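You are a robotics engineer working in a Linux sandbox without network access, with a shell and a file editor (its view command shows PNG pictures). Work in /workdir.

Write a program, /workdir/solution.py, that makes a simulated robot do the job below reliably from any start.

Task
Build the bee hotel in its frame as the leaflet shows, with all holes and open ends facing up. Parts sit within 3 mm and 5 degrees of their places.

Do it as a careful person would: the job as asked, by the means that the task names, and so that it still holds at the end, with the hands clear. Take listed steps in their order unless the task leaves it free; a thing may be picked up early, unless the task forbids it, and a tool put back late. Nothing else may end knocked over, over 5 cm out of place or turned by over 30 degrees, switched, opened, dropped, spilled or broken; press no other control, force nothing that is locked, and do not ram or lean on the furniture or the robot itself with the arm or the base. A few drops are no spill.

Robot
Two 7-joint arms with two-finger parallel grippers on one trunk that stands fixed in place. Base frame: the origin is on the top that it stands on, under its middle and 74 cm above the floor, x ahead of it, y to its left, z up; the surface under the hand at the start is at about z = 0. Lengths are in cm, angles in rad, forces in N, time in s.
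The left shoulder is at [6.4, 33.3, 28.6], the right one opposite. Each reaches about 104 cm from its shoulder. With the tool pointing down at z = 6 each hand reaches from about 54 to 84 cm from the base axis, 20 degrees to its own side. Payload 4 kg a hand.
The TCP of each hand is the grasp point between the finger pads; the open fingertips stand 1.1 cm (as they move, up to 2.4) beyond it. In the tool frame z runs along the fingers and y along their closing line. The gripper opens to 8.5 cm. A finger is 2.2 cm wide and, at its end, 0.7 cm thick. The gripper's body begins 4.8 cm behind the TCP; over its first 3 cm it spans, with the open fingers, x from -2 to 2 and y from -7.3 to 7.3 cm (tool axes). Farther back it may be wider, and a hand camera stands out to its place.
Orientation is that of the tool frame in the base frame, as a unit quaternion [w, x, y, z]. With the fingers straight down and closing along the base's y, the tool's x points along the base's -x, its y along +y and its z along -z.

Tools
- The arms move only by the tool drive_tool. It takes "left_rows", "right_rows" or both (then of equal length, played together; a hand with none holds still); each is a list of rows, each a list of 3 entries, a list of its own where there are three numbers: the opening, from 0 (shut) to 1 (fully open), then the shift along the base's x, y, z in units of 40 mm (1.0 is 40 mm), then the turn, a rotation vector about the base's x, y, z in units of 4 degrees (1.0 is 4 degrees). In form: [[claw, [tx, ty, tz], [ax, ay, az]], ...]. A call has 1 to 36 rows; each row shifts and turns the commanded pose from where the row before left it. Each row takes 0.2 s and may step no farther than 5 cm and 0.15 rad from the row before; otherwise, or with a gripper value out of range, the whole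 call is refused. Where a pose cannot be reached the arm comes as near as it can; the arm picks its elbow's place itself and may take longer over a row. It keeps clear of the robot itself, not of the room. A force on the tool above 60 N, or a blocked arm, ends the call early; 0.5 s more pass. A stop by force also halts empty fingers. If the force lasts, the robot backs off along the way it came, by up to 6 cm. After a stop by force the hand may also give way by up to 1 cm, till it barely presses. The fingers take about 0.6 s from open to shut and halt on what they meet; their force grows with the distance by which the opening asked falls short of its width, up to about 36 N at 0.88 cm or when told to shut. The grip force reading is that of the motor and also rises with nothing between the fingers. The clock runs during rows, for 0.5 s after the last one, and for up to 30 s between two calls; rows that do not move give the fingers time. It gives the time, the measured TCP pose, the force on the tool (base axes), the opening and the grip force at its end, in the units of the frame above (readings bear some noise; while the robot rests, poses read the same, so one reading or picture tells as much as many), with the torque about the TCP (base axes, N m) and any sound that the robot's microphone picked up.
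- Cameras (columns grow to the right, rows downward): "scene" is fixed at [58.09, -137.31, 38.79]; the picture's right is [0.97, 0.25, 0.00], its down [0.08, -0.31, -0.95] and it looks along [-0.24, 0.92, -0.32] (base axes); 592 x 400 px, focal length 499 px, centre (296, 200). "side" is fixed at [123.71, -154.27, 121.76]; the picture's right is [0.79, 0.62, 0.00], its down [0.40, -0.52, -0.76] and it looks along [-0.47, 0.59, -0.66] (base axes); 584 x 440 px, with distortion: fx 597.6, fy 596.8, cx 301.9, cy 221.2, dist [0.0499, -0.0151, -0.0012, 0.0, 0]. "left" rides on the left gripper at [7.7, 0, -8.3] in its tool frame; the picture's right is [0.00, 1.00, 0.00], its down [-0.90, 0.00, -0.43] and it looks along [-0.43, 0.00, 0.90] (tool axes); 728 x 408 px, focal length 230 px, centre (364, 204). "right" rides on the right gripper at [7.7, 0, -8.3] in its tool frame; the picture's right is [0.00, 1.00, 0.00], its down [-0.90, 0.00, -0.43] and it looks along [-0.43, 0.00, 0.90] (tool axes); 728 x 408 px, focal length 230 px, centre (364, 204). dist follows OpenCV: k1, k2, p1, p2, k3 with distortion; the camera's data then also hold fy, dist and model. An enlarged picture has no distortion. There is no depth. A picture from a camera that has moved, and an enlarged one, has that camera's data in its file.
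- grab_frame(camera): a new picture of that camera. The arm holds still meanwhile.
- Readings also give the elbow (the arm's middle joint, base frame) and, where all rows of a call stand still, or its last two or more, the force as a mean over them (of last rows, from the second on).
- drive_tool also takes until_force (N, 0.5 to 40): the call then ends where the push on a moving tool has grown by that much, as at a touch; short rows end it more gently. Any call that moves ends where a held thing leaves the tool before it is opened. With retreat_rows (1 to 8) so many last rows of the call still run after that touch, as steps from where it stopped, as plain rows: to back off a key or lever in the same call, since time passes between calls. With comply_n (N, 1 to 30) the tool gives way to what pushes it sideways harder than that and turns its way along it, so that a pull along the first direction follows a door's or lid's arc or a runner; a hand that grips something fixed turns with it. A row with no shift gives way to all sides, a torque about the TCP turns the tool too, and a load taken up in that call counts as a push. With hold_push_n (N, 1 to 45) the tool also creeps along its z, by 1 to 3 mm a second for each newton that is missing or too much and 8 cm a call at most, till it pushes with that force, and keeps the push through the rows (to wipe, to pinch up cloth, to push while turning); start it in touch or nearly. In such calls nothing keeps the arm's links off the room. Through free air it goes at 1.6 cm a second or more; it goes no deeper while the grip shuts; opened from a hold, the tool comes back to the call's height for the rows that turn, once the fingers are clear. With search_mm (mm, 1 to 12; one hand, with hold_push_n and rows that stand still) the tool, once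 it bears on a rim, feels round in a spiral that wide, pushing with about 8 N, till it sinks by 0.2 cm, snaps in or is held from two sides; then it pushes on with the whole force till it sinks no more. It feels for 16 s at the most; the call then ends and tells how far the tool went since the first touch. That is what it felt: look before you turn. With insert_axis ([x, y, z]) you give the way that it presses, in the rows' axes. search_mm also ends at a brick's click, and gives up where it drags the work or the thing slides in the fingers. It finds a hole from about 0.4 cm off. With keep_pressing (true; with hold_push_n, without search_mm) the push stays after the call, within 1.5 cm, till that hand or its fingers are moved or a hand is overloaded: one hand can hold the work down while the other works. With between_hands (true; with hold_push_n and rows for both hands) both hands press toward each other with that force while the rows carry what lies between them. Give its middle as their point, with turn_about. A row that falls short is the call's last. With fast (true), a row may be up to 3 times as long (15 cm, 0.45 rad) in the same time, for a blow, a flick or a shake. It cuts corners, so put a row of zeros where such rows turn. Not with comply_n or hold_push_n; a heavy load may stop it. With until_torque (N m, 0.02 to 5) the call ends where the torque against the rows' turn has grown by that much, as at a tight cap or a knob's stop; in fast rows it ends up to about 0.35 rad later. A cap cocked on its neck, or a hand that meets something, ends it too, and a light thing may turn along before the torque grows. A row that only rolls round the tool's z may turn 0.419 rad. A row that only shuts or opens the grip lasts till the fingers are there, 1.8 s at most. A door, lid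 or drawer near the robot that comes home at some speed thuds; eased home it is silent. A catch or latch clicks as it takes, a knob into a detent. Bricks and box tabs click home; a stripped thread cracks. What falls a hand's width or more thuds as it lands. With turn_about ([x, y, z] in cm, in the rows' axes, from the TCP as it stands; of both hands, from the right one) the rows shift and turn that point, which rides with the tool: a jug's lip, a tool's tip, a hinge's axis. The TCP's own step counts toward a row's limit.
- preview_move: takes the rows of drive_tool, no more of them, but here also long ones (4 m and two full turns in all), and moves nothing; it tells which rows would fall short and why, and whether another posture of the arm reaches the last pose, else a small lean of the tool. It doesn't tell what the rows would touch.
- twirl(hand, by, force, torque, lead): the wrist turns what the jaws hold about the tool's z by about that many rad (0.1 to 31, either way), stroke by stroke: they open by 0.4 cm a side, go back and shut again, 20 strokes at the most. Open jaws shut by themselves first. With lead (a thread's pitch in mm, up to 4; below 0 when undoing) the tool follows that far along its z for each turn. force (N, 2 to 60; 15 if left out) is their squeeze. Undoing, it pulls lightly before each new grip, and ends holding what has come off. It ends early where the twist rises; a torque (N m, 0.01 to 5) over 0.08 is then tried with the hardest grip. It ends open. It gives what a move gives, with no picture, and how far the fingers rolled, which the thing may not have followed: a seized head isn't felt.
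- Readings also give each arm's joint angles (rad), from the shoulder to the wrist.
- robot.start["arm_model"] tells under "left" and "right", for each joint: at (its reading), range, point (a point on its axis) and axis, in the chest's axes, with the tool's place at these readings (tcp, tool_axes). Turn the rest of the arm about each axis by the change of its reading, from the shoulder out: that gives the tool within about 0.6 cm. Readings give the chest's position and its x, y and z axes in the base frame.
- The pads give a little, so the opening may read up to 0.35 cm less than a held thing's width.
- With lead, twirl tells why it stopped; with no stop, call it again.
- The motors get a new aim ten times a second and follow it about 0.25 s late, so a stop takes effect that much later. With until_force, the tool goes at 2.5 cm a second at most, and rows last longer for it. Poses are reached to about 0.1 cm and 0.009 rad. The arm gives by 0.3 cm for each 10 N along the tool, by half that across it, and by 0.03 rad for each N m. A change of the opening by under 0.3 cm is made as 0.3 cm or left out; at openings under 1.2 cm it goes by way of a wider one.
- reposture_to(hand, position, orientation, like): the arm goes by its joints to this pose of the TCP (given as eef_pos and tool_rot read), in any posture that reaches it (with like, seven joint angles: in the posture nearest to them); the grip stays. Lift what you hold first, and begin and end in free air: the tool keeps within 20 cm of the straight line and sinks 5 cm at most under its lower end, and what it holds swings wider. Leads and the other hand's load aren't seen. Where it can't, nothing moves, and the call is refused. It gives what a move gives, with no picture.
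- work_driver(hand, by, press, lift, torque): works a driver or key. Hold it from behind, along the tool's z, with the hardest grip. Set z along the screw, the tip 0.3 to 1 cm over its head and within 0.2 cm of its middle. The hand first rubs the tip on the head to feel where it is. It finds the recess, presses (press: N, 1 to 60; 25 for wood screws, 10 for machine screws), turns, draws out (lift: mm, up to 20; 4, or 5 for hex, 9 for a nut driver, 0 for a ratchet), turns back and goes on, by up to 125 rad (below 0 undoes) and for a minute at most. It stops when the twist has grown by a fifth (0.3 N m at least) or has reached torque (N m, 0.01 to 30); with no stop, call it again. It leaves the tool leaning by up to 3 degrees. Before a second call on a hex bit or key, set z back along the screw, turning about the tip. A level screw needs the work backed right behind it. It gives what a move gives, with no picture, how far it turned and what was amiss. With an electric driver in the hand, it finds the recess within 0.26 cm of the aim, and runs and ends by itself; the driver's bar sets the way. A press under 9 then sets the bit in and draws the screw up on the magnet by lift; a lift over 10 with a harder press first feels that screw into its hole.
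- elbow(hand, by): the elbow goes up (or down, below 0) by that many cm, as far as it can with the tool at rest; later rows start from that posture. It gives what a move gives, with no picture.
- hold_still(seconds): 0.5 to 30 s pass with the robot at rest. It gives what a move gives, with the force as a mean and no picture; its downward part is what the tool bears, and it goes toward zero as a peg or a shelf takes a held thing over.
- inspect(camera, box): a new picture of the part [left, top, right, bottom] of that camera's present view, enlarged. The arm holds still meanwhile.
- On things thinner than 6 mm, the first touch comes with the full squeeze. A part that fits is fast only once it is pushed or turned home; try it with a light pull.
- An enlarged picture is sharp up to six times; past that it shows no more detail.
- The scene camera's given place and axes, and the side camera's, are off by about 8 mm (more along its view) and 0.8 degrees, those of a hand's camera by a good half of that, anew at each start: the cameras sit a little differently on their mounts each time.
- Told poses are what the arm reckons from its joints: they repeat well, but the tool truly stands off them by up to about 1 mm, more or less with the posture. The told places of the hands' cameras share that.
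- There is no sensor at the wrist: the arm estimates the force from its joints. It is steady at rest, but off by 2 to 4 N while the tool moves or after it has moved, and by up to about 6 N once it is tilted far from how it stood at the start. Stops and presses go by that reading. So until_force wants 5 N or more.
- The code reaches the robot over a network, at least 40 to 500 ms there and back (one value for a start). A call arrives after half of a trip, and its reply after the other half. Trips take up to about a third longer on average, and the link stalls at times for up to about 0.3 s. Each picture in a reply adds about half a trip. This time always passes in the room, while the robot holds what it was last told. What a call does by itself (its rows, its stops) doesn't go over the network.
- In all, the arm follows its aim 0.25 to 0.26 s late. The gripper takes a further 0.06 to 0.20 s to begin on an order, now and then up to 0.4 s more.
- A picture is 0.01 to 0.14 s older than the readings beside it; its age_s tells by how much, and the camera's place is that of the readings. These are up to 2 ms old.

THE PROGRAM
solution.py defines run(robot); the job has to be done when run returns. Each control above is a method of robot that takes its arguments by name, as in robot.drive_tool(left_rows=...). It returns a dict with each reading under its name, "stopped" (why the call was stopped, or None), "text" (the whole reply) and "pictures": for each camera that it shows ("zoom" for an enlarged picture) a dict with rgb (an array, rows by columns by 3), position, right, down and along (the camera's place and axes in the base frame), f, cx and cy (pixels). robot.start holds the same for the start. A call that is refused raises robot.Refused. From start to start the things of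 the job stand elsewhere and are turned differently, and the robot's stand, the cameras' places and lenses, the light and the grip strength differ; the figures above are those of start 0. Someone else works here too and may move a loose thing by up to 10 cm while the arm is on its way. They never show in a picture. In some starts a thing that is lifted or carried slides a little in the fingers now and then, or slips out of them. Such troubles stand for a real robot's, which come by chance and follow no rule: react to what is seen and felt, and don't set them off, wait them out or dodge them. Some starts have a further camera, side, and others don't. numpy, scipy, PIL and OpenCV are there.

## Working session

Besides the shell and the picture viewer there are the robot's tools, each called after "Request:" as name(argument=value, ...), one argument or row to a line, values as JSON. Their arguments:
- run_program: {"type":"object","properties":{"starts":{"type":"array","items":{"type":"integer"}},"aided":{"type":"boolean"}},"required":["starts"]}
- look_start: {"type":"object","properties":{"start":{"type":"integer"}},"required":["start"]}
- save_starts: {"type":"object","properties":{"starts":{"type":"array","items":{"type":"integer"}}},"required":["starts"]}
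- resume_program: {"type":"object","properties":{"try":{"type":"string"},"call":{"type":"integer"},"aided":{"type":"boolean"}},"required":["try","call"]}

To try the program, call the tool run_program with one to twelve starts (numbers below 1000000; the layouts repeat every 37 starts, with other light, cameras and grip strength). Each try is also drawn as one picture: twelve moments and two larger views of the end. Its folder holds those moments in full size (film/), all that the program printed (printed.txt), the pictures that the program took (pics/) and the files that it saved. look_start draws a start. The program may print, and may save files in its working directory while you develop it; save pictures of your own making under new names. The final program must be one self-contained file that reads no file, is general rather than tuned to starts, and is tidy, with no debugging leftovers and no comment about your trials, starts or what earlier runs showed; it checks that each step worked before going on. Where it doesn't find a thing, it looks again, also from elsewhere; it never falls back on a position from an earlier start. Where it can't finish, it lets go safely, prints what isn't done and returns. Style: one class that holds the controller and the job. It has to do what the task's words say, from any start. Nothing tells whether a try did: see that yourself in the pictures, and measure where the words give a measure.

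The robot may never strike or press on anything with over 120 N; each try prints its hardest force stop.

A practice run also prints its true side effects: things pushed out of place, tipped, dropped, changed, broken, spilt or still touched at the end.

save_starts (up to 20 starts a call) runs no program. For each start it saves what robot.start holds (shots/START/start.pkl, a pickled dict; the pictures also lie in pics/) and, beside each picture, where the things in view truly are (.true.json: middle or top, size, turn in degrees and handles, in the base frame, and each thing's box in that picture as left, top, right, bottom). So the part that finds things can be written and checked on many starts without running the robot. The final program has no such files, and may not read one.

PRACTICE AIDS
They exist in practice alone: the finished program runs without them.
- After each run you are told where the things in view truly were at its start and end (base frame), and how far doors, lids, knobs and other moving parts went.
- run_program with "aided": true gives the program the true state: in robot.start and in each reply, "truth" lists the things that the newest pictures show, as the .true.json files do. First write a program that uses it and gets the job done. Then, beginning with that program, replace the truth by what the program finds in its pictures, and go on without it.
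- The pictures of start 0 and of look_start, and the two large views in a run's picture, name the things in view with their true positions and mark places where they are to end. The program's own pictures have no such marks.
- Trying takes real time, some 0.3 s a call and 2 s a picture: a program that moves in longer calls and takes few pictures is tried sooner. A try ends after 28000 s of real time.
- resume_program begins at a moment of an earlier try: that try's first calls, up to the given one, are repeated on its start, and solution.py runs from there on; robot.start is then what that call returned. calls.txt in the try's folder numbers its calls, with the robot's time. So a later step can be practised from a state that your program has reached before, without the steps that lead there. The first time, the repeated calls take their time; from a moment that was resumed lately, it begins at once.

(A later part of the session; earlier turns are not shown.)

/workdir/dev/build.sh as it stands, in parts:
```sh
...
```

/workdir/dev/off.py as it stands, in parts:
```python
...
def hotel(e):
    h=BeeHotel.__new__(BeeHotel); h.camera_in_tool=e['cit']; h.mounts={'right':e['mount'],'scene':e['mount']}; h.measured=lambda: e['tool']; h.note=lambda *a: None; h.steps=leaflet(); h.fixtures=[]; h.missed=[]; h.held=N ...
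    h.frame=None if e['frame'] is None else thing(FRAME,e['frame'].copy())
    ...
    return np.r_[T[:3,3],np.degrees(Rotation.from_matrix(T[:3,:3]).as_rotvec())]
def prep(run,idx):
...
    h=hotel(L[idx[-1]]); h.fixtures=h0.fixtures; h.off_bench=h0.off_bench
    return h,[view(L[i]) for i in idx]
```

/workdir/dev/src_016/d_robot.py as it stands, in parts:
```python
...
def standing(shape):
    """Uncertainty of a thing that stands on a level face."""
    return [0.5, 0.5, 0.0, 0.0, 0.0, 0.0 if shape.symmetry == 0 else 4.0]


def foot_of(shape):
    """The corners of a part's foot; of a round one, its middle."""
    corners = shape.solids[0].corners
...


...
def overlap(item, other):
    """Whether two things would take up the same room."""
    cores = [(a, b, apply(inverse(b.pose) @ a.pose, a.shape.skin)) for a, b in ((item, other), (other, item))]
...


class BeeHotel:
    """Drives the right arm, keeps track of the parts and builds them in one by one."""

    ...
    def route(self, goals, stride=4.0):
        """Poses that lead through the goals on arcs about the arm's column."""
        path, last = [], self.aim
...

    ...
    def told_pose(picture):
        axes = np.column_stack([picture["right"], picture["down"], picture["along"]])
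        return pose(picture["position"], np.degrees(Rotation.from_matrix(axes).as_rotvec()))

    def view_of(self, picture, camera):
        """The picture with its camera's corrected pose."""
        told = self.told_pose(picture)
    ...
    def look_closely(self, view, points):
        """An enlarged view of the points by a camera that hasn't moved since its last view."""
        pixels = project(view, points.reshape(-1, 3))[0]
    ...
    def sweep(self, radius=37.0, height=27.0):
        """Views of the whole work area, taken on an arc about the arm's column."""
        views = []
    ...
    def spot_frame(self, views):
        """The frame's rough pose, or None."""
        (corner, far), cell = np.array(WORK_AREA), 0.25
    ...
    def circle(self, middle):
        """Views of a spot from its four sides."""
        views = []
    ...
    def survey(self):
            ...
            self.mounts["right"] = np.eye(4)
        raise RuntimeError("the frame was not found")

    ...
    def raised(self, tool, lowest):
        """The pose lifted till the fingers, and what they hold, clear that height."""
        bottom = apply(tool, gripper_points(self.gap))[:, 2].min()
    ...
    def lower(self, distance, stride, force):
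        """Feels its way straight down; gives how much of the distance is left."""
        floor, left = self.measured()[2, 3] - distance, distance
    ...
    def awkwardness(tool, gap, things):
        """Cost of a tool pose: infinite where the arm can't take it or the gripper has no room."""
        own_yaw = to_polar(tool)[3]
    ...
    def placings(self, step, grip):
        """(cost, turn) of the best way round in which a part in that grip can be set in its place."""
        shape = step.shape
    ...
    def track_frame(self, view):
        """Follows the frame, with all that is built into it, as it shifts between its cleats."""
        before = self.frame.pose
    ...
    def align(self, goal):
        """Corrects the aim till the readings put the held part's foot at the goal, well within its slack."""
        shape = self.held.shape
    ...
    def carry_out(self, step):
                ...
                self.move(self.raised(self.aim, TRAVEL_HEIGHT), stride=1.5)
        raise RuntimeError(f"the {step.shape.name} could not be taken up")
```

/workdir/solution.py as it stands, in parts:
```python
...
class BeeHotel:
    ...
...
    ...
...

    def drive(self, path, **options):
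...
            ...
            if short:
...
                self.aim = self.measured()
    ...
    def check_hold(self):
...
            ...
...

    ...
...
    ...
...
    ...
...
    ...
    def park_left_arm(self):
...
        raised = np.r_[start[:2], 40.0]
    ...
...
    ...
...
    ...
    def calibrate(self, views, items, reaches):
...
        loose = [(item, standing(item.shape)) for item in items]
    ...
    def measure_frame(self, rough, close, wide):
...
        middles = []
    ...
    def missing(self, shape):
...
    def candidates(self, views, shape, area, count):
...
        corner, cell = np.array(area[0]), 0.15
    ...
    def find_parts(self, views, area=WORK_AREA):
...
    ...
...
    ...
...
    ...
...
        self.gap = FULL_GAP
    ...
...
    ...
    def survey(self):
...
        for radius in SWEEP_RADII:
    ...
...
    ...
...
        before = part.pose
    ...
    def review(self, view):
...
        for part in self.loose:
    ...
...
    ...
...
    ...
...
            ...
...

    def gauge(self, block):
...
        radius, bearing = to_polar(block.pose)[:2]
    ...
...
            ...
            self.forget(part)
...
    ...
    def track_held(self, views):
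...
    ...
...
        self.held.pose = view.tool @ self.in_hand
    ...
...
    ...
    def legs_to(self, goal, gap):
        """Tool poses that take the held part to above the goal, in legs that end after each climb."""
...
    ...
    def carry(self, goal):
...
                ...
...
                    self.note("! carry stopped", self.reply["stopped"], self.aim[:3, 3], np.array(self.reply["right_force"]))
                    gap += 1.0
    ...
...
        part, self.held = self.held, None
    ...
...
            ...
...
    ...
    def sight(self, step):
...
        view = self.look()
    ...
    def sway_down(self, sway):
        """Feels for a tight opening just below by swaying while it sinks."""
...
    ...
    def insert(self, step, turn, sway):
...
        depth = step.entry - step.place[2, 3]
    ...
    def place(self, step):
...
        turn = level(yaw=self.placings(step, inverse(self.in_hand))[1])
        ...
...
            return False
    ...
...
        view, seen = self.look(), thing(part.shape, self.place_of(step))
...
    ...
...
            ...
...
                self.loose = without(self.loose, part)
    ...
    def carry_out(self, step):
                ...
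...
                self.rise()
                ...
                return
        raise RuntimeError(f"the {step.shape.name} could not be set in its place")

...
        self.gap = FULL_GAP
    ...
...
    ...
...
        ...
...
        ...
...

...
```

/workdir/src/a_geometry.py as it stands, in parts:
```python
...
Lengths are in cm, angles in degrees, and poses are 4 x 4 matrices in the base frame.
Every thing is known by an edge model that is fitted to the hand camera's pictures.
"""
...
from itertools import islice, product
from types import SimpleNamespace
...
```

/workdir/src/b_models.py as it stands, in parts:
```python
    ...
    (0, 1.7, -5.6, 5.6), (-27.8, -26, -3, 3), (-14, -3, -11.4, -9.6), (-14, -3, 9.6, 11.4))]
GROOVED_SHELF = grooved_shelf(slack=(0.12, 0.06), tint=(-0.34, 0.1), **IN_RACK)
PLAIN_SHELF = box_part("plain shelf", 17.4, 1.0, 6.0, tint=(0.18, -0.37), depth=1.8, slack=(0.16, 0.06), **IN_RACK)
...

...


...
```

```bash
cd /workdir; cat > src/e_robot.py <<'EOF'


# ---------------------------------------------------------------- the job

TRAVEL_HEIGHT = 11.5
CARRY_GAP = 1.3
FALLEN_TILT = 12.0
SWEEP_RADII = (37.0, 44.0, 30.0)
SWAYS = (0.0, 0.1, 0.1, 0.14, 0.0, 0.14, 0.18, 0.18, 0.22)
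FRAME_MIDDLE = level(-12.0)
MOUNT_SPREAD = [0.5, 0.5, 0.5, 0.6, 0.6, 0.6]


def standing(shape):
    """Uncertainty of a thing that stands on a level face."""
    return [0.5, 0.5, 0.0, 0.0, 0.0, 4.0 * bool(shape.symmetry)]


def adrift(shape, spread):
    """Uncertainty of a part that may lie in any way."""
    return spread * np.array([1, 1, 1, 10, 10, 10 * bool(shape.symmetry)])


def foot_of(shape):
    """The corners of a part's foot; of a round one, its middle."""
    corners = shape.solids[0].corners
    return corners[corners[:, 2] == 0] * bool(shape.symmetry)


def overlap(item, other):
    """Whether two things would take up the same room."""
    cores = [(b, apply(inverse(b.pose) @ a.pose, a.shape.skin)) for a, b in ((item, other), (other, item))]
    return any(inside(b.shape.solids, points).any() for b, points in cores)


def sits_at(part, place):
    """Whether a part is within 3 mm and 5 degrees of a place."""
    offset, symmetry = inverse(place) @ part.pose, part.shape.symmetry
    yaw = (heading(offset[:, 0]) + symmetry / 2) % symmetry - symmetry / 2 if symmetry else 0.0
    shift = apply(offset, part.shape.middle) - part.shape.middle
    return np.linalg.norm(shift) < 0.3 and np.hypot(tilt(offset), yaw) < 5


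class BeeHotel:
    """Drives the right arm, keeps track of the parts and builds them in one by one."""

    def __init__(self, robot):
        self.robot = robot
        self.reply = robot.start
        self.aim = self.measured()
        self.gap = FULL_GAP
        self.camera_in_tool = inverse(self.aim) @ self.told_pose(robot.start["pictures"]["right"])
        self.mounts = {"right": np.eye(4), "scene": np.eye(4)}
        self.overview = self.view_of(robot.start["pictures"]["scene"], "scene")
        self.random = np.random.default_rng(0)
        self.steps = leaflet()
        self.frame, self.fixtures, self.off_bench = None, [], None
        self.loose, self.built, self.missed = [], [], []
        self.held, self.in_hand = None, None

    def things(self):
        return [self.frame, *self.built, *self.loose]

    def scenery(self):
        """All that may hide a part."""
        return self.things() + self.fixtures + [self.held] * bool(self.held)

    def place_of(self, step):
        return self.frame.pose @ step.place

    # ------------------------------------------------------------ moving

    def measured(self):
        w, x, y, z = self.reply["right_tool_rot"]
        return pose(self.reply["right_eef_pos"], np.degrees(Rotation.from_quat([x, y, z, w]).as_rotvec()))

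    def drive(self, path, **options):
        """Plays the poses as rows; tells whether the tool got to their end."""
        for first in range(0, len(path), 36):
            rows = []
            for goal in path[first:first + 36]:
                shift, turn = difference(self.aim, goal)
                rows.append([min(1.0, self.gap / FULL_GAP), (shift / 4).tolist(), (turn / 4).tolist()])
                self.aim = goal
            self.reply = self.robot.drive_tool(right_rows=rows, **options)
            shift, turn = difference(self.aim, self.measured())
            short = self.reply["stopped"] or np.linalg.norm(shift) > 1.2 or np.linalg.norm(turn) > 5
            if short:
                self.note("! short", shift, turn, np.array(self.reply["right_joint angles"])) if not self.reply["stopped"] else 0
                self.aim = self.measured()
            self.check_hold()
            if short:
                return False
        return True

    def check_hold(self):
        """Raises InterruptedError if the fingers have lost their part."""
        if self.held and self.reply["right_finger_gap"] < gap_for(self.held.shape, inverse(self.in_hand)) - 0.45:
            part, self.held = self.held, None
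            part.pose = self.aim @ self.in_hand
            self.missed.append(part)
            raise InterruptedError(f"the {part.shape.name} slipped out of the fingers")

    def route(self, goals, stride):
        """Poses that lead through the goals on arcs about the arm's column."""
        path, last = [], self.aim
        for goal in goals:
            start, end = to_polar(last), to_polar(goal)
            shares = np.linspace(0, 1, 13)[1:-1] if np.abs(end - start).max() > 3 else []
            fine = [last, *(leaned_into_reach(from_polar(start + s * (end - start))) for s in shares), goal]
            moves = [difference(a, b) for a, b in zip(fine, fine[1:])]
            cost = np.r_[0, np.cumsum([max(np.linalg.norm(s) / stride, np.linalg.norm(t) / 7.5, 1e-6)
                                       for s, t in moves])]
            for spent in np.linspace(0, cost[-1], int(cost[-1]) + 2)[1:]:
                i = min(np.searchsorted(cost, spent), len(moves)) - 1
                share = (spent - cost[i]) / (cost[i + 1] - cost[i])
                path.append(nudged(fine[i], share * moves[i][0], share * moves[i][1]))
            last = goal
        return path

    def move(self, *goals, stride=4.0, rest=1, **options):
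        return self.drive(self.route(goals, stride) + [goals[-1]] * rest, **options)

    def set_gap(self, gap):
        self.gap = gap
        self.drive([self.aim] * 2)

    def raised(self, tool, lowest=TRAVEL_HEIGHT):
        """The pose lifted till the fingers, and what they hold, clear that height."""
        bottom = apply(tool, gripper_points(self.gap))[:, 2].min()
        if self.held:
            bottom = min(bottom, corners_of(thing(self.held.shape, tool @ self.in_hand))[:, 2].min())
        return nudged(tool, UP * max(0.0, lowest - bottom))

    def rise(self):
        self.move(leaned_into_reach(self.raised(self.aim)), stride=1.5)

    def cross(self, goal, **options):
        """Up, across and down to the goal, over the tops of all parts; tells whether the tool got there."""
        lowest = TRAVEL_HEIGHT + 1.5 * bool(self.held)
        above = [leaned_into_reach(self.raised(leaned_into_reach(self.raised(tool, lowest)), lowest))
                 for tool in (self.aim, goal)]
        outside = [leaned_into_reach(from_polar(np.r_[22.0, to_polar(tool)[1:4], 0, 0]))
                   if to_polar(tool)[0] < 22 else tool for tool in above]
        apart = np.abs(to_polar(above[0]) - to_polar(above[1]))[[1, 3]].max() > 15
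        arrived = self.move(above[0], *outside * int(apart), above[1], goal, **options)
        shift, turn = difference(self.aim, self.measured())
        self.aim = nudged(self.aim, 0.5 * shift, 0.5 * turn)
        return arrived

    def unwind(self):
        """Brings the arm, high in free air, back to its plain posture with the elbow up."""
        self.note("! unwind", np.array(self.reply["right_joint angles"]))
        self.cross(from_polar([40.0, 0.0, 32.0, 180.0, 0, 0]))
        self.reply = self.robot.reposture_to(
            hand="right", position=self.reply["right_eef_pos"], orientation=self.reply["right_tool_rot"],
            like=[0.0, 0.2, 0.0, 1.5, 0.0, 1.4, 0.0])
        self.aim = self.measured()

    def travel(self, goal):
        """Takes the empty hand to the goal, from the plain posture if the arm has wound up or falls short."""
        if abs(self.reply["right_joint angles"][2]) < 1.3 and self.cross(goal):
            return True
        self.unwind()
        return self.cross(goal)

    def lower(self, distance, stride, force):
        """Feels its way straight down; gives how much of the distance is left."""
        floor, left = self.measured()[2, 3] - distance, distance
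        while not self.move(nudged(self.aim, -UP * left), stride=stride, rest=0, until_force=force):
            before, left = left, self.measured()[2, 3] - floor
            if before - left < 0.15 or left < 0.1:
                return left
        return 0.0

    def park_left_arm(self):
        start = np.array(self.reply["left_eef_pos"])
        raised = np.r_[start[:2], 40.0]
        rows = []
        for shift in (raised - start, (42.0, 33.0, 40.0) - raised):
            count = int(np.linalg.norm(shift) / 4) + 1
            rows += [[1.0, (shift / count / 4).tolist(), [0.0, 0.0, 0.0]]] * count
        self.reply = self.robot.drive_tool(left_rows=rows)

    # ------------------------------------------------------------ looking

    @staticmethod
    def told_pose(picture):
        axes = np.column_stack([picture["right"], picture["down"], picture["along"]])
        return pose(picture["position"], np.degrees(Rotation.from_matrix(axes).as_rotvec()))

    def view_of(self, picture, camera):
        """The picture with its camera's corrected pose."""
        told = self.told_pose(picture)
        tool = told @ inverse(self.camera_in_tool) if camera == "right" else self.measured()
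        view = SimpleNamespace(
            image=cv2.GaussianBlur(picture["rgb"].astype(np.float32), (0, 0), 0.7), camera=camera,
            focal=picture["f"], centre=np.array([picture["cx"], picture["cy"]]) - 0.5,
            pose=told @ self.mounts[camera], tool=tool,
            gripper=obstacle(gripper_solids(self.reply["right_finger_gap"]), tool))
        view.usable = usable_part(view)
        return view

    def look(self):
        return self.view_of(self.robot.grab_frame(camera="right")["pictures"]["right"], "right")

    def look_from(self, tools):
        views = []
        for tool in tools:
            self.travel(leaned_into_reach(tool))
            views.append(self.look())
        return views

    def look_closely(self, view, points):
        """An enlarged view of the points by a camera that hasn't moved since its last view."""
        pixels, size = project(view, points.reshape(-1, 3))[0], np.array(view.image.shape[1::-1])
        low = np.clip(pixels.min(axis=0) - 8, 0, size - 30)
        high = np.clip(pixels.max(axis=0) + 8, low + 30, size)
        reply = self.robot.inspect(camera=view.camera, box=[int(n) for n in (*low, *high)])
        return self.view_of(reply["pictures"]["zoom"], view.camera)

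    def look_across(self):
        """An enlarged view of the frame and the held part by the scene camera; none if it misses the frame."""
        view = self.look_closely(self.overview, np.vstack([corners_of(self.frame), corners_of(self.held)]))
        fit([view], [(self.frame, np.zeros(6))], self.scenery(), (0.25, 0.15, 0.1), [0.1, 0.1, 0.1, 0.02, 0.02, 0.1])
        self.note("    across", support([view], self.frame, self.scenery()))
        return [view] if support([view], self.frame, self.scenery())[0] > 0.45 else []

    def sweep(self, radius):
        """Views of the whole work area, taken on an arc about the arm's column."""
        bearings = np.arange(-66.0, 70.0, 19.0)[::-1 if to_polar(self.aim)[1] > 0 else 1]
        self.move(leaned_into_reach(self.raised(self.aim, 25.0)), rest=0)
        return self.look_from([from_polar([radius, bearing, 27.0, 90.0, 0, 0]) for bearing in bearings])

    def circle(self, middle):
        """Views of a spot from its four sides."""
        tools = [middle @ level(yaw=side) @ downward(-4.0, 0, 21.0, 0) for side in range(0, 360, 90)]
        return self.look_from(sorted(tools, key=lambda tool: to_polar(tool)[3]))

    def ring(self, spot):
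        """Four slanting views of a spot."""
        radius, bearing = to_polar(pose(spot))[:2]
        middle, tools = level(*SHOULDER[:2], 0, bearing), []
        for side, outward in ((1, -1), (1, 1), (-1, 1), (-1, -1)):
            away = np.clip(radius, 34, 60) + 11 * outward
            tools.append(middle @ downward(away, -5.0 * side, 18.0 + 0.5 * spot[2], 180 - 90 * side))
        return self.look_from(tools)

    # ------------------------------------------------------------ finding

    def calibrate(self, views, items, reaches):
        """Fits the things and the hand camera's mount to the views together."""
        loose = [(item, standing(item.shape)) for item in items]
        self.mounts["right"] = self.mounts["right"] @ fit(views, loose, items, reaches, MOUNT_SPREAD)

    def calibrate_scene_camera(self):
        view = self.look_closely(self.overview, corners_of(self.frame) + np.array([[[-3, -3, -3]], [[3, 3, 3]]]))
        seen = thing(FRAME, self.frame.pose)
        scan([view], seen, self.loose, view.pose, [span(4.0, 0.1), span(4.0, 0.1), 0, 0, 0, 0])
        before = view.pose
        view.pose = self.frame.pose @ inverse(seen.pose) @ view.pose
        fit([view], [(self.frame, np.zeros(6))], self.loose, (0.4, 0.3, 0.2, 0.15, 0.1), [1, 1, 1.5, 0.8, 0.8, 0.8])
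        self.mounts["scene"] = inverse(before) @ view.pose
        self.overview.pose = view.pose
        self.note("scene", np.r_[difference(np.eye(4), self.mounts["scene"])], support([view], self.frame, self.loose))

    @staticmethod
    def spot_frame(views):
        """The frame's rough pose, or None."""
        (corner, far), cell = WORK_AREA, 0.25
        size = tuple(int(n) for n in (far - corner) / cell)
        plan = cv2.GaussianBlur(plan_of_edges(views, WALL_TOP, corner, size, cell), (0, 0), 0.8)
        points, tangents = level_edges(FRAME, WALL_TOP)
        for x, y, yaw in best_matches(plan, corner, cell, points - FRAME_MIDDLE[:3, 3], tangents, range(0, 360, 3)):
            return level(x, y, 0, yaw) @ inverse(FRAME_MIDDLE)
        return None

    def measure_frame(self, rough, close, wide):
        """Calibrates the hand camera's mount on the frame; tells whether the views then agree."""
        middles = []
        for view in close:
            seen = thing(FRAME, rough)
            ranges = [span(2.0, 0.2), span(2.0, 0.2), span(1.2, 0.6), 0, 0, span(2, 2)]
            scan([view], seen, [], rough @ FRAME_MIDDLE, ranges)
            fit([view], [(seen, [1, 1, 1, 0.3, 0.3, 3])], [], (0.4, 0.3, 0.2))
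            middles.append((seen.pose @ FRAME_MIDDLE)[:3, 3])
        middle = np.mean(middles, axis=0) * (1, 1, 0)
        shift = pose(np.mean([(middle - m) @ view.pose[:3, :3] for m, view in zip(middles, close)], axis=0))
        self.frame = thing(FRAME, level(*middle, heading(seen.pose[:, 0])) @ inverse(FRAME_MIDDLE))
        self.mounts["right"] = self.mounts["right"] @ shift
        for view in close + wide:
            view.pose = view.pose @ shift
        self.calibrate(close + wide, [self.frame], (0.4, 0.3, 0.2, 0.15, 0.1))
        return min(support([view], self.frame, [])[0] for view in close) > 0.7

    def missing(self, shape):
        """How many parts of that shape are not known to be anywhere."""
        return sum(step.shape is shape for step in self.steps) - sum(item.shape is shape for item in self.scenery())

    def candidates(self, views, shape, area, count):
        """Up to count parts of that shape that the views may show standing ready in the area."""
        corner, cell = np.array(area[0]), 0.15
        size = tuple(int(n) for n in (area[1] - corner) / cell)
        plan = plan_of_edges(views, shape.seat + shape.top, corner, size, cell)
        points, tangents = level_edges(shape, shape.top)
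        yaws = np.arange(0, 180, 24 / np.linalg.norm(points[:, :2], axis=1).max()) if shape.symmetry else [0]
        fixed, found = [self.frame, *self.built], []
        for x, y, yaw in islice(best_matches(plan, corner, cell, points, tangents, yaws), 80):
            near = best_views(views, np.array([x, y, shape.seat + shape.top]), 4)
            parts = [thing(shape, level(x, y, shape.seat, yaw + turn), shape.holder - 0.1)
                     for turn in range(0, max(shape.symmetry, 1), 180)]
            off_tint = np.linalg.norm(tint(near, parts[0], fixed) - shape.tint)
            if off_tint > 0.3 or any(overlap(parts[0], other) for other in fixed):
                continue
            for part in parts:
                fit(near, [(part, standing(shape))], fixed, (0.3, 0.2, 0.12))
                part.merit = support(near, part, fixed)[0] - 0.8 * max(0.0, off_tint - 0.08)
            found.append(max(parts, key=lambda part: part.merit))
            if len(found) == count:
                break
        return found

    def find_parts(self, views, area=WORK_AREA):
        """Adds to the loose parts those missing ones that the views show standing ready in the area."""
        found = [part for shape in KIT if self.missing(shape)
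                 for part in self.candidates(views, shape, area, self.missing(shape) + 5)]
        for part in sorted(found, key=lambda part: -part.merit):
            if part.merit > 0.55 and self.missing(part.shape) and not any(overlap(part, t) for t in self.loose):
                self.loose.append(part)
        self.missed = [part for part in self.missed if self.missing(part.shape)]

    def rated(self, views, shape, where):
        """A part fitted to the views from that pose, with a merit that favours its top showing and pointing up."""
        part, things = thing(shape, where, pivot=pose(shape.middle)), self.scenery()
        fit(views, [(part, adrift(shape, 0.5))], things, (0.45, 0.3, 0.2, 0.12))
        share, count = support(views, part, things)
        off_tint = np.linalg.norm(tint(views, part, self.things()) - shape.tint)
        taken = any(np.linalg.norm(middle_of(part) - middle_of(other)) < 1.5 for other in self.built + self.loose)
        part.merit = (share * min(1.0, count / 80) - 0.8 * max(0.0, off_tint - 0.15) - taken
                      + 0.08 * openness(views, part, things) + 0.02 * part.pose[2, 2])
        return part

    def locate(self, views, shape, area):
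        """The missing part of that shape that the views most likely show in the area, standing or fallen."""
        heights = height_map(self.things() + self.fixtures, 0)
        guesses = likely_poses(views, shape, area, heights, self.things(), self.random)
        guesses += [part.pose for part in self.candidates(views, shape, area, 3)]
        for _ in range(2):
            part = max((self.rated(views, shape, where) for where in guesses), key=lambda part: part.merit)
            guesses = twins(shape, part.pose)
        if tilt(part.pose) < 2.5:
            part.pose = level(*part.pose[:3, 3], heading(part.pose[:, 0]))
        elif not shape.symmetry:
            part.pose = part.pose @ level(yaw=heading(part.pose[2]))
        self.note("  locate", shape.name, middle_of(part), part.pose[:3, 2], part.merit)
        return part

    def search_near(self, shape, spot):
        """Looks round a spot for a missing part, and again round what it finds if that is off the middle."""
        self.gap = FULL_GAP
        for attempt in range(2):
            part = self.locate(self.ring(spot), shape, around(spot, 17))
            if part.merit > 0.6 and (attempt or np.linalg.norm((middle_of(part) - spot)[:2]) < 8):
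                self.loose.append(part)
                return
            if part.merit < 0.4:
                return
            spot = middle_of(part)

    def search(self, shapes):
        """Looks for missing parts where they were last missed, and for those of the shapes all over the work area."""
        while self.missed:
            part = self.missed.pop()
            if self.missing(part.shape):
                self.search_near(part.shape, middle_of(part))
        for radius in SWEEP_RADII:
            if any(map(self.missing, shapes)):
                views = self.sweep(radius)
                self.find_parts(views)
                self.note("  search", radius, *[shape.name for shape in filter(self.missing, KIT)])
                for shape in filter(self.missing, shapes):
                    self.search_near(shape, middle_of(self.locate(views, shape, WORK_AREA)))

    def survey(self):
        """Finds the frame and the parts, and calibrates the cameras on them."""
        for radius in SWEEP_RADII:
            self.mounts["right"] = np.eye(4)
            wide = self.sweep(radius)
            rough = self.spot_frame(wide)
            close = [] if rough is None else self.circle(rough @ FRAME_MIDDLE)
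            if close and self.measure_frame(rough, close, wide):
                break
        else:
            raise RuntimeError("the frame was not found")
        self.find_parts(close + wide)
        self.calibrate(close + wide, self.things(), (0.2, 0.15, 0.1))
        self.calibrate_scene_camera()
        self.search(KIT)
        self.map_bench()

    def map_bench(self):
        """Notes from the places of the frame and the parts where the cleats, the holders and the bench are."""
        groups = [[part for part in self.loose if part.shape.holder == height]
                  for height in {part.shape.holder for part in self.loose} - {0.0}]
        self.fixtures = [obstacle(CLEATS, self.frame.pose), *map(holder_of, groups)]
        self.off_bench = off_bench_map(self.things())

    def forget(self, part):
        self.loose = without(self.loose, part)
        self.missed.append(part)

    def confirm(self, view, part, least=0.6):
        """Fits a loose part to the view; forgets it if it should be seen there and isn't."""
        before = part.pose
        spread = standing(part.shape) if tilt(part.pose) < FALLEN_TILT else adrift(part.shape, 0.08)
        fit([view], [(part, spread)], self.scenery(), (0.4, 0.3, 0.2, 0.12))
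        share, count = support([view], part, self.scenery())
        self.note("  seen" if least > 0.5 else "  gone", part.shape.name, np.r_[difference(before, part.pose)][[0, 1, 5]], (share, count)) if least > 0.5 or (share < least and count > 30) else 0
        if share < least and count > 30:
            self.forget(part)
            return False
        return True

    def review(self, view):
        """Checks that the loose parts near the hand are still where they were; looks in the view for any that aren't."""
        for part in self.loose:
            if np.linalg.norm(part.pose[:2, 3] - view.tool[:2, 3]) < 22 and best_views([view], middle_of(part), 1):
                before = part.pose
                self.confirm(view, part, least=0.4)
                part.pose = before

    # ------------------------------------------------------------ picking

    @staticmethod
    def awkwardness(tool, gap, things):
        """Cost of a tool pose: infinite where the arm can't take it or the gripper has no room."""
        room = 0.0 if strain(tool) else clearance(tool, gap, things)
        return np.inf if room < 0.03 else 1 / min(room, 1.2) + ((to_polar(tool)[3] - 180) / 150) ** 4

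    def placings(self, step, grip):
        """(cost, turn) of the best way round in which a part in that grip can be set in its place."""
        return min((self.awkwardness(self.place_of(step) @ level(yaw=turn) @ grip, step.shape.width + 0.4,
                                     [self.frame, *self.built]), turn)
                   for turn in range(0, 360, step.shape.symmetry or 15))

    def top_grip(self, step, part):
        """(cost, grip) of the best grip on an upright part in which it can go straight to its place."""
        shape, best = part.shape, (np.inf, None)
        others = [COLUMN, *without(self.things(), part)]
        for lean in sorted(range(-15, 43, 3), key=abs):
            for turn in range(0, 360, shape.grip_step) if 0.25 * abs(lean) < best[0] else ():
                grip = level(yaw=turn) @ grip_pose(shape, lean)
                cost = 0.25 * abs(lean) + self.awkwardness(part.pose @ grip, shape.width + 1.2, others)
                if cost < best[0]:
                    best = min(best, (cost + self.placings(step, grip)[0], grip), key=lambda choice: choice[0])
        return best

    def any_grip(self, part):
        """(cost, grip) of a good grip on a part that lies in any way; chance varies it from one attempt to the next."""
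        others, best = [COLUMN, *without(self.things(), part)], (np.inf, None)
        grips = [(cost + self.random.uniform(0, 0.5), grip) for cost, grip in grips_from_all_sides(part)]
        for cost, grip in sorted(grips, key=lambda choice: choice[0]):
            if cost > best[0]:
                break
            tool, gap = part.pose @ grip, gap_for(part.shape, grip) + 1.2
            room = 0.0 if strain(tool) else min(clearance(nudged(tool, way_out(tool, d)), gap, others) for d in (0, 2))
            if room > 0.08:
                cost += 0.15 / room + 4 * (clearance(tool, gap, self.fixtures) < 0.08)
                best = min(best, (cost, grip), key=lambda choice: choice[0])
        return best

    def choose(self, step, parts):
        """The part to take for the step, the grip, and whether the part can go to its place in that grip."""
        upright = [part for part in parts if tilt(part.pose) < FALLEN_TILT]
        fallen = [part for part in parts if tilt(part.pose) >= FALLEN_TILT]
        for group, direct in ((fallen, False), (upright, True), (upright, False)):
            choices = [(*(self.top_grip(step, part) if direct else self.any_grip(part)), part) for part in group]
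            cost, grip, part = min(choices, key=lambda choice: choice[0], default=(np.inf, None, None))
            if cost < np.inf:
                self.note("pick" if direct else "! rescue", step.shape.name, cost, part.pose[:3, 3], to_polar(part.pose @ grip))
                return part, grip, direct
        raise RuntimeError(f"the {step.shape.name} " + ("can't be gripped as it lies" if parts else "was not found"))

    def gauge(self, block):
        """Measures from straight above which side of a nearly square block is the longer; tells whether it is there."""
        radius, bearing = to_polar(block.pose)[:2]
        above = from_polar([radius + 1.0, bearing, 18.0 + block.pose[2, 3], 40.0 if radius < 35 else 180.0, 0, 0])
        view, = self.look_from([above @ pose(-self.camera_in_tool[:3, 3] * (1, 1, 0))])
        if not self.confirm(view, block):
            return False
        view = self.look_closely(view, corners_of(block))
        seen = thing(block.shape, block.pose)
        fit([view], [(seen, [0.1, 0.1, 0.2, 0, 0, 1])], [], (0.12, 0.08))
        points, tangents = visible_edges(view, seen, [])
        planes, miss, _ = match_edges(view, points, tangents, 0.1)
        local = apply(inverse(seen.pose), points)
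        beyond = -miss * np.sign(dot(planes, (points - seen.pose[:3, 3]) * (1, 1, 0)))
        sides = [beyond[side * local[:, axis] > 2.3] for axis in (0, 1) for side in (-1, 1)]
        excess = [np.median(side) if len(side) else 0.0 for side in sides]
        self.note("  gauge", np.array([sum(excess[:2]) + block.shape.length, sum(excess[2:]) + block.shape.width]) * 10, *map(len, sides))
        if sum(excess[:2]) + block.shape.length > sum(excess[2:]) + block.shape.width:
            block.pose = block.pose @ level(yaw=90)
        return True

    def take(self, part, grip):
        """Closes the fingers on a loose part; tells whether they hold it."""
        gap = gap_for(part.shape, grip)
        self.gap = min(FULL_GAP, gap + 4.0)
        view, = self.look_from([self.raised(part.pose @ grip, max(TRAVEL_HEIGHT, corners_of(part)[:, 2].max() + 2))])
        self.review(view)
        if self.missed or not self.confirm(view, part):
            return False
        goal = part.pose @ grip
        self.gap = gap + 1.2
        entry = nudged(goal, way_out(goal, self.raised(goal, corners_of(part)[:, 2].max() + 0.8)[2, 3] - goal[2, 3]))
        self.move(entry, until_force=15)
        self.move(goal, stride=0.6, until_force=12)
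        if self.confirm(self.look(), part) and np.linalg.norm(difference(self.measured(), part.pose @ grip)[0]) < 0.4:
            self.set_gap(0.0)
            self.note("    gap", self.reply["right_finger_gap"])
            if abs(self.reply["right_finger_gap"] - gap) < 0.3:
                shift, turn = difference(inverse(grip), inverse(self.measured()) @ part.pose)
                self.held, self.in_hand = part, nudged(inverse(grip), shift * (1, 0, 1), turn * (0, 1, 0))
                self.loose = without(self.loose, part)
                self.note("  gripped")
                return True
            self.set_gap(gap + 1.2)
            self.forget(part)
        self.note("! take failed", difference(self.measured(), part.pose @ grip)[0])
        self.move(entry, stride=1.5)
        return False

    # ------------------------------------------------------------ carrying

    def track_held(self, views):
        """Follows the held part as it slides or turns between the pads; gives the share of its edges that agree."""
        part, tool, things = self.held, views[0].tool, self.things() + self.fixtures
        kept, slid = (thing(part.shape, tool @ self.in_hand, pivot=inverse(self.in_hand)) for _ in range(2))
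        scan(views, slid, things, tool, [span(1.8, 0.15), 0, span(1.8, 0.15), 0, span(21, 1.5), 0])
        for guess in (kept, slid):
            fit(views, [(guess, [0.2, 0.1, 0.2, 0.5, 1.5, 0.5])], things, (0.3, 0.2, 0.12, 0.08))
            shares, counts = np.transpose([support([view], guess, things) for view in views])
            guess.merit = np.average(shares, weights=np.minimum(counts, 30) + 1e-6)
        best = slid if kept.merit < 0.85 and slid.merit > kept.merit + 0.07 else kept
        part.pose, self.in_hand = best.pose, inverse(tool) @ best.pose
        self.note("    in hand", np.r_[difference(self.gripped, self.in_hand)], *[support([view], part, things) for view in views], "SLID" * (best is slid))
        return best.merit

    def check_grip(self, view):
        """Measures how the part sits in the fingers, from the hand camera's view and from across the bench."""
        self.held.pose = view.tool @ self.in_hand
        if self.track_held([view, *self.look_across()]) < 0.6:
            self.track_held([view])

    def heights(self, margin):
        """The height map of all that is known, with a wide berth round the spots where parts were missed."""
        unsure = [obstacle([disc(13, 0, CANE_HEIGHT)], level(*part.pose[:2, 3])) for part in self.missed]
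        return height_map(self.things() + self.fixtures + unsure, margin)

    def legs_to(self, goal, gap):
        """Tool poses that take the held part to above the goal, in legs that end after each climb."""
        grip, last = inverse(self.in_hand), self.aim @ self.in_hand
        legs = [[]]
        for where in low_way(self.held.shape, grip, last, goal, self.heights(1.0), self.off_bench):
            where = nudged(where, UP * gap)
            climb = where[2, 3] - last[2, 3]
            if abs(climb) > 0.3:
                legs[-1].append(nudged(last, UP * climb) if climb > 0 else nudged(where, -UP * climb))
            if climb > 1.5:
                legs.append([])
            legs[-1].append(where)
            last = where
        return [[leaned_into_reach(where @ grip) for where in leg] for leg in legs]

    def carry(self, goal):
        """Carries the held part to above the goal, slowly and low so that it can't fall far; tells whether it got there."""
        gap, corners = CARRY_GAP, self.held.shape.solids[0].corners
        for _ in range(8):
            planned, legs = self.in_hand, self.legs_to(goal, gap)
            self.note("  way", [(len(leg), round(float((leg[-1] @ planned)[2, 3]), 1)) for leg in legs].__repr__())
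            for leg in legs:
                arrived = self.move(*leg, stride=1.5, rest=0, until_force=15)
                if arrived and leg is legs[-1]:
                    return True
                if not arrived:
                    self.note("! carry stopped", self.reply["stopped"], self.aim[:3, 3], np.array(self.reply["right_force"]))
                    gap += 1.0
                view = self.look()
                self.check_grip(view)
                self.review(view)
                if not arrived or np.abs(apply(self.in_hand, corners) - apply(planned, corners)).max() > 0.5:
                    break
        return False

    def release(self):
        """Lets go of the held part and rises clear of it."""
        part, self.held = self.held, None
        part.pose, part.cover = self.measured() @ self.in_hand, -1.0
        self.set_gap(gap_for(part.shape, inverse(self.in_hand)) + 0.5)
        self.move(leaned_into_reach(self.raised(self.aim, max(TRAVEL_HEIGHT, corners_of(part)[:, 2].max() + 1))), stride=1.0)
        return part

    def set_down(self):
        """Sets the held part down on a free spot of the bench, upright if the grip allows it."""
        self.move(leaned_into_reach(self.raised(self.aim)), stride=1.0, until_force=20)
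        self.check_grip(self.look())
        distance = np.hypot(MAP_X - self.aim[0, 3], MAP_Y - self.aim[1, 3])
        for _ in range(4):
            tolls = 3 * self.off_bench + 0.03 * distance + self.random.uniform(0, 0.5, distance.shape)
            spot = free_spot(self.held.shape, inverse(self.in_hand), self.heights(2.5), tolls)
            self.note("! set down", spot[:3, 3], spot[:3, 2], to_polar(spot @ inverse(self.in_hand)))
            if self.cross(leaned_into_reach(self.raised(spot @ inverse(self.in_hand))), stride=1.5):
                break
        self.check_grip(self.look())
        if self.move(nudged(spot, UP * 1.2) @ inverse(self.in_hand), stride=1.0, until_force=12):
            self.check_grip(self.look())
            self.move(nudged(spot, UP * 0.4) @ inverse(self.in_hand), stride=0.5, until_force=12)
        left = self.lower(1.0, 0.12, 8)
        self.note("! down", left, np.r_[difference(spot, self.measured() @ self.in_hand)])
        part = self.release()
        part.pose = nudged(spot, (part.pose - spot)[:3, 3] * (1, 1, 0))
        self.loose.append(part)

    # ------------------------------------------------------------ placing

    def track_frame(self, view):
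        """Follows the frame, with all that is built into it, as it shifts between its cleats."""
        before = self.frame.pose
        self.frame.pose = level(*before[:2, 3], 0, heading(before[:, 0]))
        fit([view], [(self.frame, [0.2, 0.2, 0.05, 0.1, 0.1, 0.5])], self.scenery(), (0.35, 0.2, 0.12, 0.08))
        for part in self.built:
            part.pose = self.frame.pose @ inverse(before) @ part.pose
        self.note("    frame", self.frame.pose[:3, 3], heading(self.frame.pose[:, 0]), support([view], self.frame, self.scenery()))

    def sight(self, step):
        """Looks at the held part and at the frame; gives the part's place, which for a cane goes by the plate."""
        view = self.look()
        self.held.pose = view.tool @ self.in_hand
        self.track_frame(view)
        self.check_grip(view)
        if step.shape is THICK_CANE or step.shape is THIN_CANE:
            plate = next(part for part in self.built if part.shape is CANE_PLATE)
            fit([view], [(plate, [0.1, 0.1, 0.03, 0.1, 0.1, 0.5])], self.scenery(), (0.2, 0.12, 0.08))
            return plate.pose @ level(-PLATE_X, 0, -LEDGE_TOP) @ step.place
        return self.place_of(step)

    def align(self, goal):
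        """Corrects the aim till the readings put the held part's foot at the goal, well within its slack."""
        shape = self.held.shape
        foot = foot_of(shape)
        for attempt in range(10):
            now = self.measured() @ self.in_hand
            miss = apply(inverse(goal) @ now, foot) - foot
            if np.max(np.abs(miss) / (*shape.slack, 0.3)) < 0.45 + 0.05 * attempt:
                break
            shift, turn = difference(now, goal)
            gain = 1.0 if np.linalg.norm(shift) > 0.15 else 0.7
            self.move(nudged(now, gain * shift, gain * turn) @ inverse(now) @ self.aim, stride=1.0, until_force=20)
        self.note("    aligned", attempt, np.r_[difference(np.eye(4), inverse(goal) @ self.measured() @ self.in_hand)])

    def height_over(self, place):
        return (self.measured() @ self.in_hand)[2, 3] - place[2, 3]

    def sway_down(self, sway):
        """Feels for a tight opening just below by swaying while it sinks."""
        foot, turn = self.aim @ self.in_hand, np.degrees(0.8 * sway / max(self.held.shape.length, 6.0))
        swings = np.sin(2 * np.pi * np.arange(1, 37)[:, None] / (9, 7.2, 12)) * (sway, sway, turn)
        self.drive([nudged(foot @ level(x, y, 0, yaw), -UP * sunk) @ inverse(self.in_hand)
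                    for (x, y, yaw), sunk in zip(swings, np.linspace(0.2, 0.65, len(swings)))], until_force=12)

    def insert(self, step, turn, sway):
        """Brings the held part from just above its place down to its seat; tells whether it got there."""
        depth = step.entry - step.place[2, 3]
        goal = self.sight(step) @ turn
        self.align(nudged(goal, UP * (depth + 0.3)))
        if sway:
            self.sway_down(sway)
        left = self.lower(self.height_over(goal) - depth + 0.9, 0.15, 8)
        self.note("  entry", left, np.r_[difference(np.eye(4), inverse(goal) @ self.measured() @ self.in_hand)] - [0, 0, depth, 0, 0, 0])
        goal = self.sight(step) @ turn
        self.note("  entered", np.r_[difference(np.eye(4), inverse(goal) @ self.measured() @ self.in_hand)] - [0, 0, depth, 0, 0, 0])
        foot = apply(inverse(goal) @ self.held.pose, foot_of(step.shape))
        if foot[:, 2].max() > depth - 0.35 or tilt(self.held.pose) > 3:
            return False
        left = self.lower(self.height_over(goal) - 0.3, 0.45, 15)
        if left < 0.3:
            self.move(nudged(self.aim, -UP * 0.7), stride=0.12, rest=0, until_force=8)
        self.note("  seated", left, np.r_[difference(np.eye(4), inverse(goal) @ self.measured() @ self.in_hand)])
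        return self.height_over(goal) < 0.3

    def place(self, step):
        """Brings the held part to its seat; tells whether it got there."""
        turn = level(yaw=self.placings(step, inverse(self.in_hand))[1])
        if not self.carry(self.place_of(step) @ step.approach @ turn):
            return False
        goal = self.sight(step) @ turn
        if clearance(goal @ inverse(self.in_hand), step.shape.width, [self.frame, *self.built]) < -0.1:
            self.note("! no room")
            return False
        lowest = step.entry + 0.4 - goal[2, 3]
        way = [nudged(goal, UP * height) for height in (max(self.height_over(goal), lowest), lowest)]
        self.move(*(leaned_into_reach(where @ inverse(self.in_hand)) for where in way), stride=1.0, until_force=10)
        for sway in SWAYS:
            if self.insert(step, turn, sway):
                return True
            self.move(self.raised(self.aim, step.entry + 0.5), stride=0.5)
        return False

    def check_seat(self, step, part):
        """Looks at a part just released: it counts as built in if it is seen at its place, else as missed."""
        view, seen = self.look(), thing(part.shape, self.place_of(step) @ level(yaw=0))
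        self.built.append(seen)
        self.track_frame(view)
        fit([view], [(seen, [0.2, 0.2, 0.1, 0.5, 0.5, bool(part.shape.symmetry)])], self.scenery(), (0.3, 0.2, 0.12, 0.08))
        self.note("  check", np.r_[difference(np.eye(4), inverse(self.place_of(step)) @ seen.pose)], support([view], seen, self.scenery()))
        if support([view], seen, self.scenery())[0] < 0.6 or not sits_at(seen, self.place_of(step)):
            self.missed.append(self.built.pop())
        self.review(view)

    # ------------------------------------------------------------ building

    def attempt(self, step):
        """One attempt at a step; it may only get as far as finding the part or standing it up."""
        self.search([step.shape])
        parts = [part for part in self.loose if part.shape is step.shape]
        for part in parts:
            if sits_at(part, self.place_of(step)):
                self.note("! found in place")
                self.loose = without(self.loose, part)
                self.built.append(part)
                return
        part, grip, direct = self.choose(step, parts)
        if direct and step.shape is DRILLED_BLOCK:
            if not self.gauge(part):
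                return
            part, grip, direct = self.choose(step, [part])
        if self.take(part, grip):
            if direct and self.place(step):
                self.check_seat(step, self.release())
            else:
                self.set_down()

    def carry_out(self, step):
        done = len(self.built)
        for _ in range(14):
            try:
                self.attempt(step)
            except InterruptedError as loss:
                self.note("LOST", self.aim[:3, 3])
                print(f"{loss}; looking for it")
                self.rise()
            if len(self.built) > done:
                return
        raise RuntimeError(f"the {step.shape.name} could not be set in its place")

    def check_hotel(self):
        """Looks at the hotel from all sides; gives the steps whose parts aren't seen in their places."""
        self.gap = FULL_GAP
        views = self.circle(self.frame.pose @ FRAME_MIDDLE)
        fit(views, [(item, standing(item.shape)) for item in (self.frame, *self.built)], self.scenery(), (0.2, 0.12, 0.08))
        self.note("final", *[(support(views, part, self.scenery())[0], 100 * np.linalg.norm((part.pose - self.place_of(step))[:3, 3])) for step, part in zip(self.steps, self.built)])
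        return [step for step, part in zip(self.steps, self.built)
                if support(views, part, self.scenery())[0] < 0.5 or not sits_at(part, self.place_of(step))]

    def withdraw(self):
        """Puts down whatever is still held and lifts the hand clear."""
        with suppress(InterruptedError):
            if self.held:
                self.set_down()
        self.move(leaned_into_reach(self.raised(self.aim, 25.0)), stride=2.0)

    def build(self):
        try:
            self.park_left_arm()
            self.survey()
            for step in self.steps:
                self.note("== step", len(self.built), "t", self.reply["t"])
                self.carry_out(step)
            undone = self.check_hotel()
        except (RuntimeError, self.robot.Refused) as trouble:
            print(f"Stopping: {trouble}")
            self.note("FAILED", repr(trouble))
            undone = self.steps[len(self.built):]
        self.withdraw()
        print("Not done: " + ", ".join(step.shape.name for step in undone) if undone else "The bee hotel is built.")
EOF
cat > src/z_dev.py <<'EOF'


import pickle, time
np.set_printoptions(precision=3, suppress=True, linewidth=200)
class Dev(BeeHotel):
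    def __init__(self, robot):
        self.log = []; self.trace = []; self.notes = open('notes.txt', 'w'); self.tag = 'survey'
        super().__init__(robot)
    def view_of(self, picture, camera):
        v = super().view_of(picture, camera)
        if not hasattr(self, 'steps'): return v
        ok, jpg = cv2.imencode('.png', picture['rgb'])
        self.log.append(dict(tag=self.tag, pic={k: w for k, w in picture.items() if k != 'rgb'}, png=jpg, gap=self.reply['right_finger_gap'], mount=self.mounts[camera].copy(), camera=camera, tool=self.measured(), cit=self.camera_in_tool,
                             frame=None if self.frame is None else self.frame.pose.copy(), loose=[(t.shape.name, t.pose.copy()) for t in self.loose], built=[(t.shape.name, t.pose.copy()) for t in self.built], held=self.held and (self.held.shape.name, self.in_hand.copy())))
        return v
    def drive(self, path, **options):
        try: ok = super().drive(path, **options)
        except InterruptedError:
            self.note('  lost in path of', len(path), 'foot', self.missed[-1].pose[:3, 3]); raise
        r = self.reply
        s, t = difference(path[-1], self.measured())
        self.trace.append((self.tag, len(path), options, r['t'], r['right_eef_pos'], s, t, r['right_force'], r['right_finger_gap'], r['right_joint angles'], r['stopped']))
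        if r['stopped'] and not options: self.note('STOP', r['stopped'])
        return ok
    def save(self):
        pickle.dump(self.log, open('log.pkl', 'wb')); pickle.dump(self.trace, open('trace.pkl', 'wb')); self.notes.close()
    def note(self, *a):
        if a[0] == '== step': self.tag = 'step%d' % a[1]
        if a[0] == '  gripped': self.gripped = self.in_hand; return
        print(*[('(%.2f,%d)' % x if isinstance(x, tuple) and len(x) == 2 else '%.2f' % x if isinstance(x, float) else x.round(2) if isinstance(x, np.ndarray) else x) for x in a], '#%d' % (len(self.log) - 1), file=self.notes)
def run(robot):
    h = Dev(robot)
    try: h.build()
    finally: h.save()
EOF
python3 - <<'EOF'
def rep(a,b):
    global s
    assert s.count(a)==1,(s.count(a),a)
    s=s.replace(a,b)
p='/workdir/src/a_geometry.py'; s=open(p).read()
rep("from itertools","from contextlib import suppress\nfrom itertools")
open(p,'w').write(s)
p='/workdir/src/b_models.py'; s=open(p).read()
rep('''**IN_RACK)


def leaflet''','''**IN_RACK)
KIT = (GROOVED_SHELF, PLAIN_SHELF, DIVIDER, DRILLED_BLOCK, LACEWING_BLOCK, CANE_PLATE, THICK_CANE, THIN_CANE, LOG, ROOF)


def leaflet''')
rep('''def downward(x''','''def way_out(tool, height):
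    """The steepest shift that keeps between the fingers whatever is there, and rises by that height."""
    steepest = UP - tool[2, 1] * tool[:3, 1]
    return steepest * height / steepest[2]


def downward(x''')
open(p,'w').write(s)
p='/workdir/src/e_robot.py'; s=open(p).read()
rep("self.place_of(step) @ level(yaw=0))","self.place_of(step))")
open(p,'w').write(s)
p='/workdir/dev/off.py'; s=open(p).read()
rep("h.steps=leaflet();","h.steps=leaflet(); h.fixtures=[]; h.missed=[]; h.held=None; h.random=np.random.default_rng(0); h.gap=8.5;")
s+='''def prep(run,idx):
    L,s=logs(run); h0=hotel([e for e in L if e['tag']=='step0'][0]); h0.map_bench()
    h=hotel(L[idx[-1]]); h.fixtures=h0.fixtures; h.off_bench=h0.off_bench
    return h,[view(L[i]) for i in idx]
'''
open(p,'w').write(s)
EOF
sh dev/build.sh; cd dev; cat > t16.py <<'EOF'
from off import *
for run,idx,sh,spot in (('016_start7',range(145,149),THICK_CANE,(42,-28)),('016_start8',range(49,53),DIVIDER,(50,-62)),('016_start7',range(149,157),THICK_CANE,None),('017_start5',range(67,71),DRILLED_BLOCK,(27,-1)),('017_start7',range(26,30),PLAIN_SHELF,(36.6,-79))):
    h,V=prep(run,idx); h.note=lambda *a: print(*a); t=time.time()
    part=h.locate(V,sh,around(np.array(spot),17) if spot else WORK_AREA); print(run,'%.1fs'%(time.time()-t),'open',openness(V,part,h.scenery()))
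    h.loose.append(part); t=time.time(); c,g=h.any_grip(part); print('  grip %.2f %.1fs'%(c,time.time()-t))
    if g is None: continue
    print('  tool',to_polar(part.pose@g),'tcp in part',g[:3,3],'lean',tilt(g@TOOL_DOWN),'bite',bite(sh,g),'clear',clearance(part.pose@g,gap_for(sh,g),without(h.things(),part)+h.fixtures)); h.loose.pop(); t=time.time()
    s=free_spot(sh,g,h.heights(2.5),3*h.off_bench); print('  spot',s[:3,3],s[:3,2],to_polar(s@g),'%.1fs'%(time.time()-t))
EOF
python3 t16.py
```

```text
  locate thick cane [ 35.378 -27.958   3.713] [-0.857 -0.515  0.01 ] 0.8969998097392603
016_start7 5.8s open 0.0
  grip 10.45 1.1s
  tool [ 27.75    8.077   4.645 202.91   -0.23    0.543] tcp in part [ 0.909 -0.     6.69 ] lean 90.0 bite 0.63 clear 1.3136989682246252
  spot [ 16.54 -62.     1.5 ] [1. 0. 0.] [ 33.732 -59.284   2.409  59.284   0.     -0.   ] 0.1s
  locate divider [ 49.488 -67.801   0.833] [-0.673 -0.728  0.135] 0.7683072078375042
016_start8 3.2s open 0.0
  grip 4.06 0.3s
  tool [ 55.537 -41.394   2.88   89.156  32.216  -1.758] tcp in part [-0.    -1.671  5.902] lean 49.999999999999986 bite 0.8300000000000001 clear 0.5044709983412394
  spot [ 53.  -27.   -0.1] [0. 0. 1.] [ 45.845   6.468   5.802 203.532  19.963 -45.842] 0.2s
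  locate thick cane [ 35.417 -27.961   3.699] [-0.857 -0.516  0.014] 0.9745025517372972
016_start7 10.1s open 0.7699616445643429
  grip 10.46 1.1s
  tool [ 27.791   8.059   4.639 202.978  -0.306   0.721] tcp in part [ 0.909 -0.     6.69 ] lean 90.0 bite 0.63 clear 1.3001068094222896
  spot [ 16.54 -62.     1.5 ] [1. 0. 0.] [ 33.732 -59.284   2.409  59.284   0.     -0.   ] 0.1s
  locate drilled block [25.465 -0.992  3.775] [-0.001 -0.    -1.   ] 0.8601972702984804
017_start5 6.2s open 0.0
  grip 12.11 0.2s
  tool [ 38.348  58.484   6.689 171.281   6.112  39.596] tcp in part [0.    0.894 0.785] lean 140.0 bite 5.83 clear 4.133683889814607
  spot [ 61.85  -59.796   2.33 ] [-0.5   -0.866  0.   ] [ 61.891 -26.355   3.224  86.355 -49.899   3.178] 0.2s
  locate plain shelf [ 36.539 -78.769   3.641] [0. 0. 1.] 0.9872034931515021
017_start7 4.3s open 0.0
  grip 0.92 0.3s
  tool [ 55.022 -56.288   8.183 146.128   0.      0.   ] tcp in part [-0.     0.     7.543] lean 0.0 bite 1.68 clear 0.8056779264657514
  spot [ 60.  -67.   -0.1] [0. 0. 1.] [ 63.812 -32.196   7.443 242.196  -0.      0.   ] 0.1s
```

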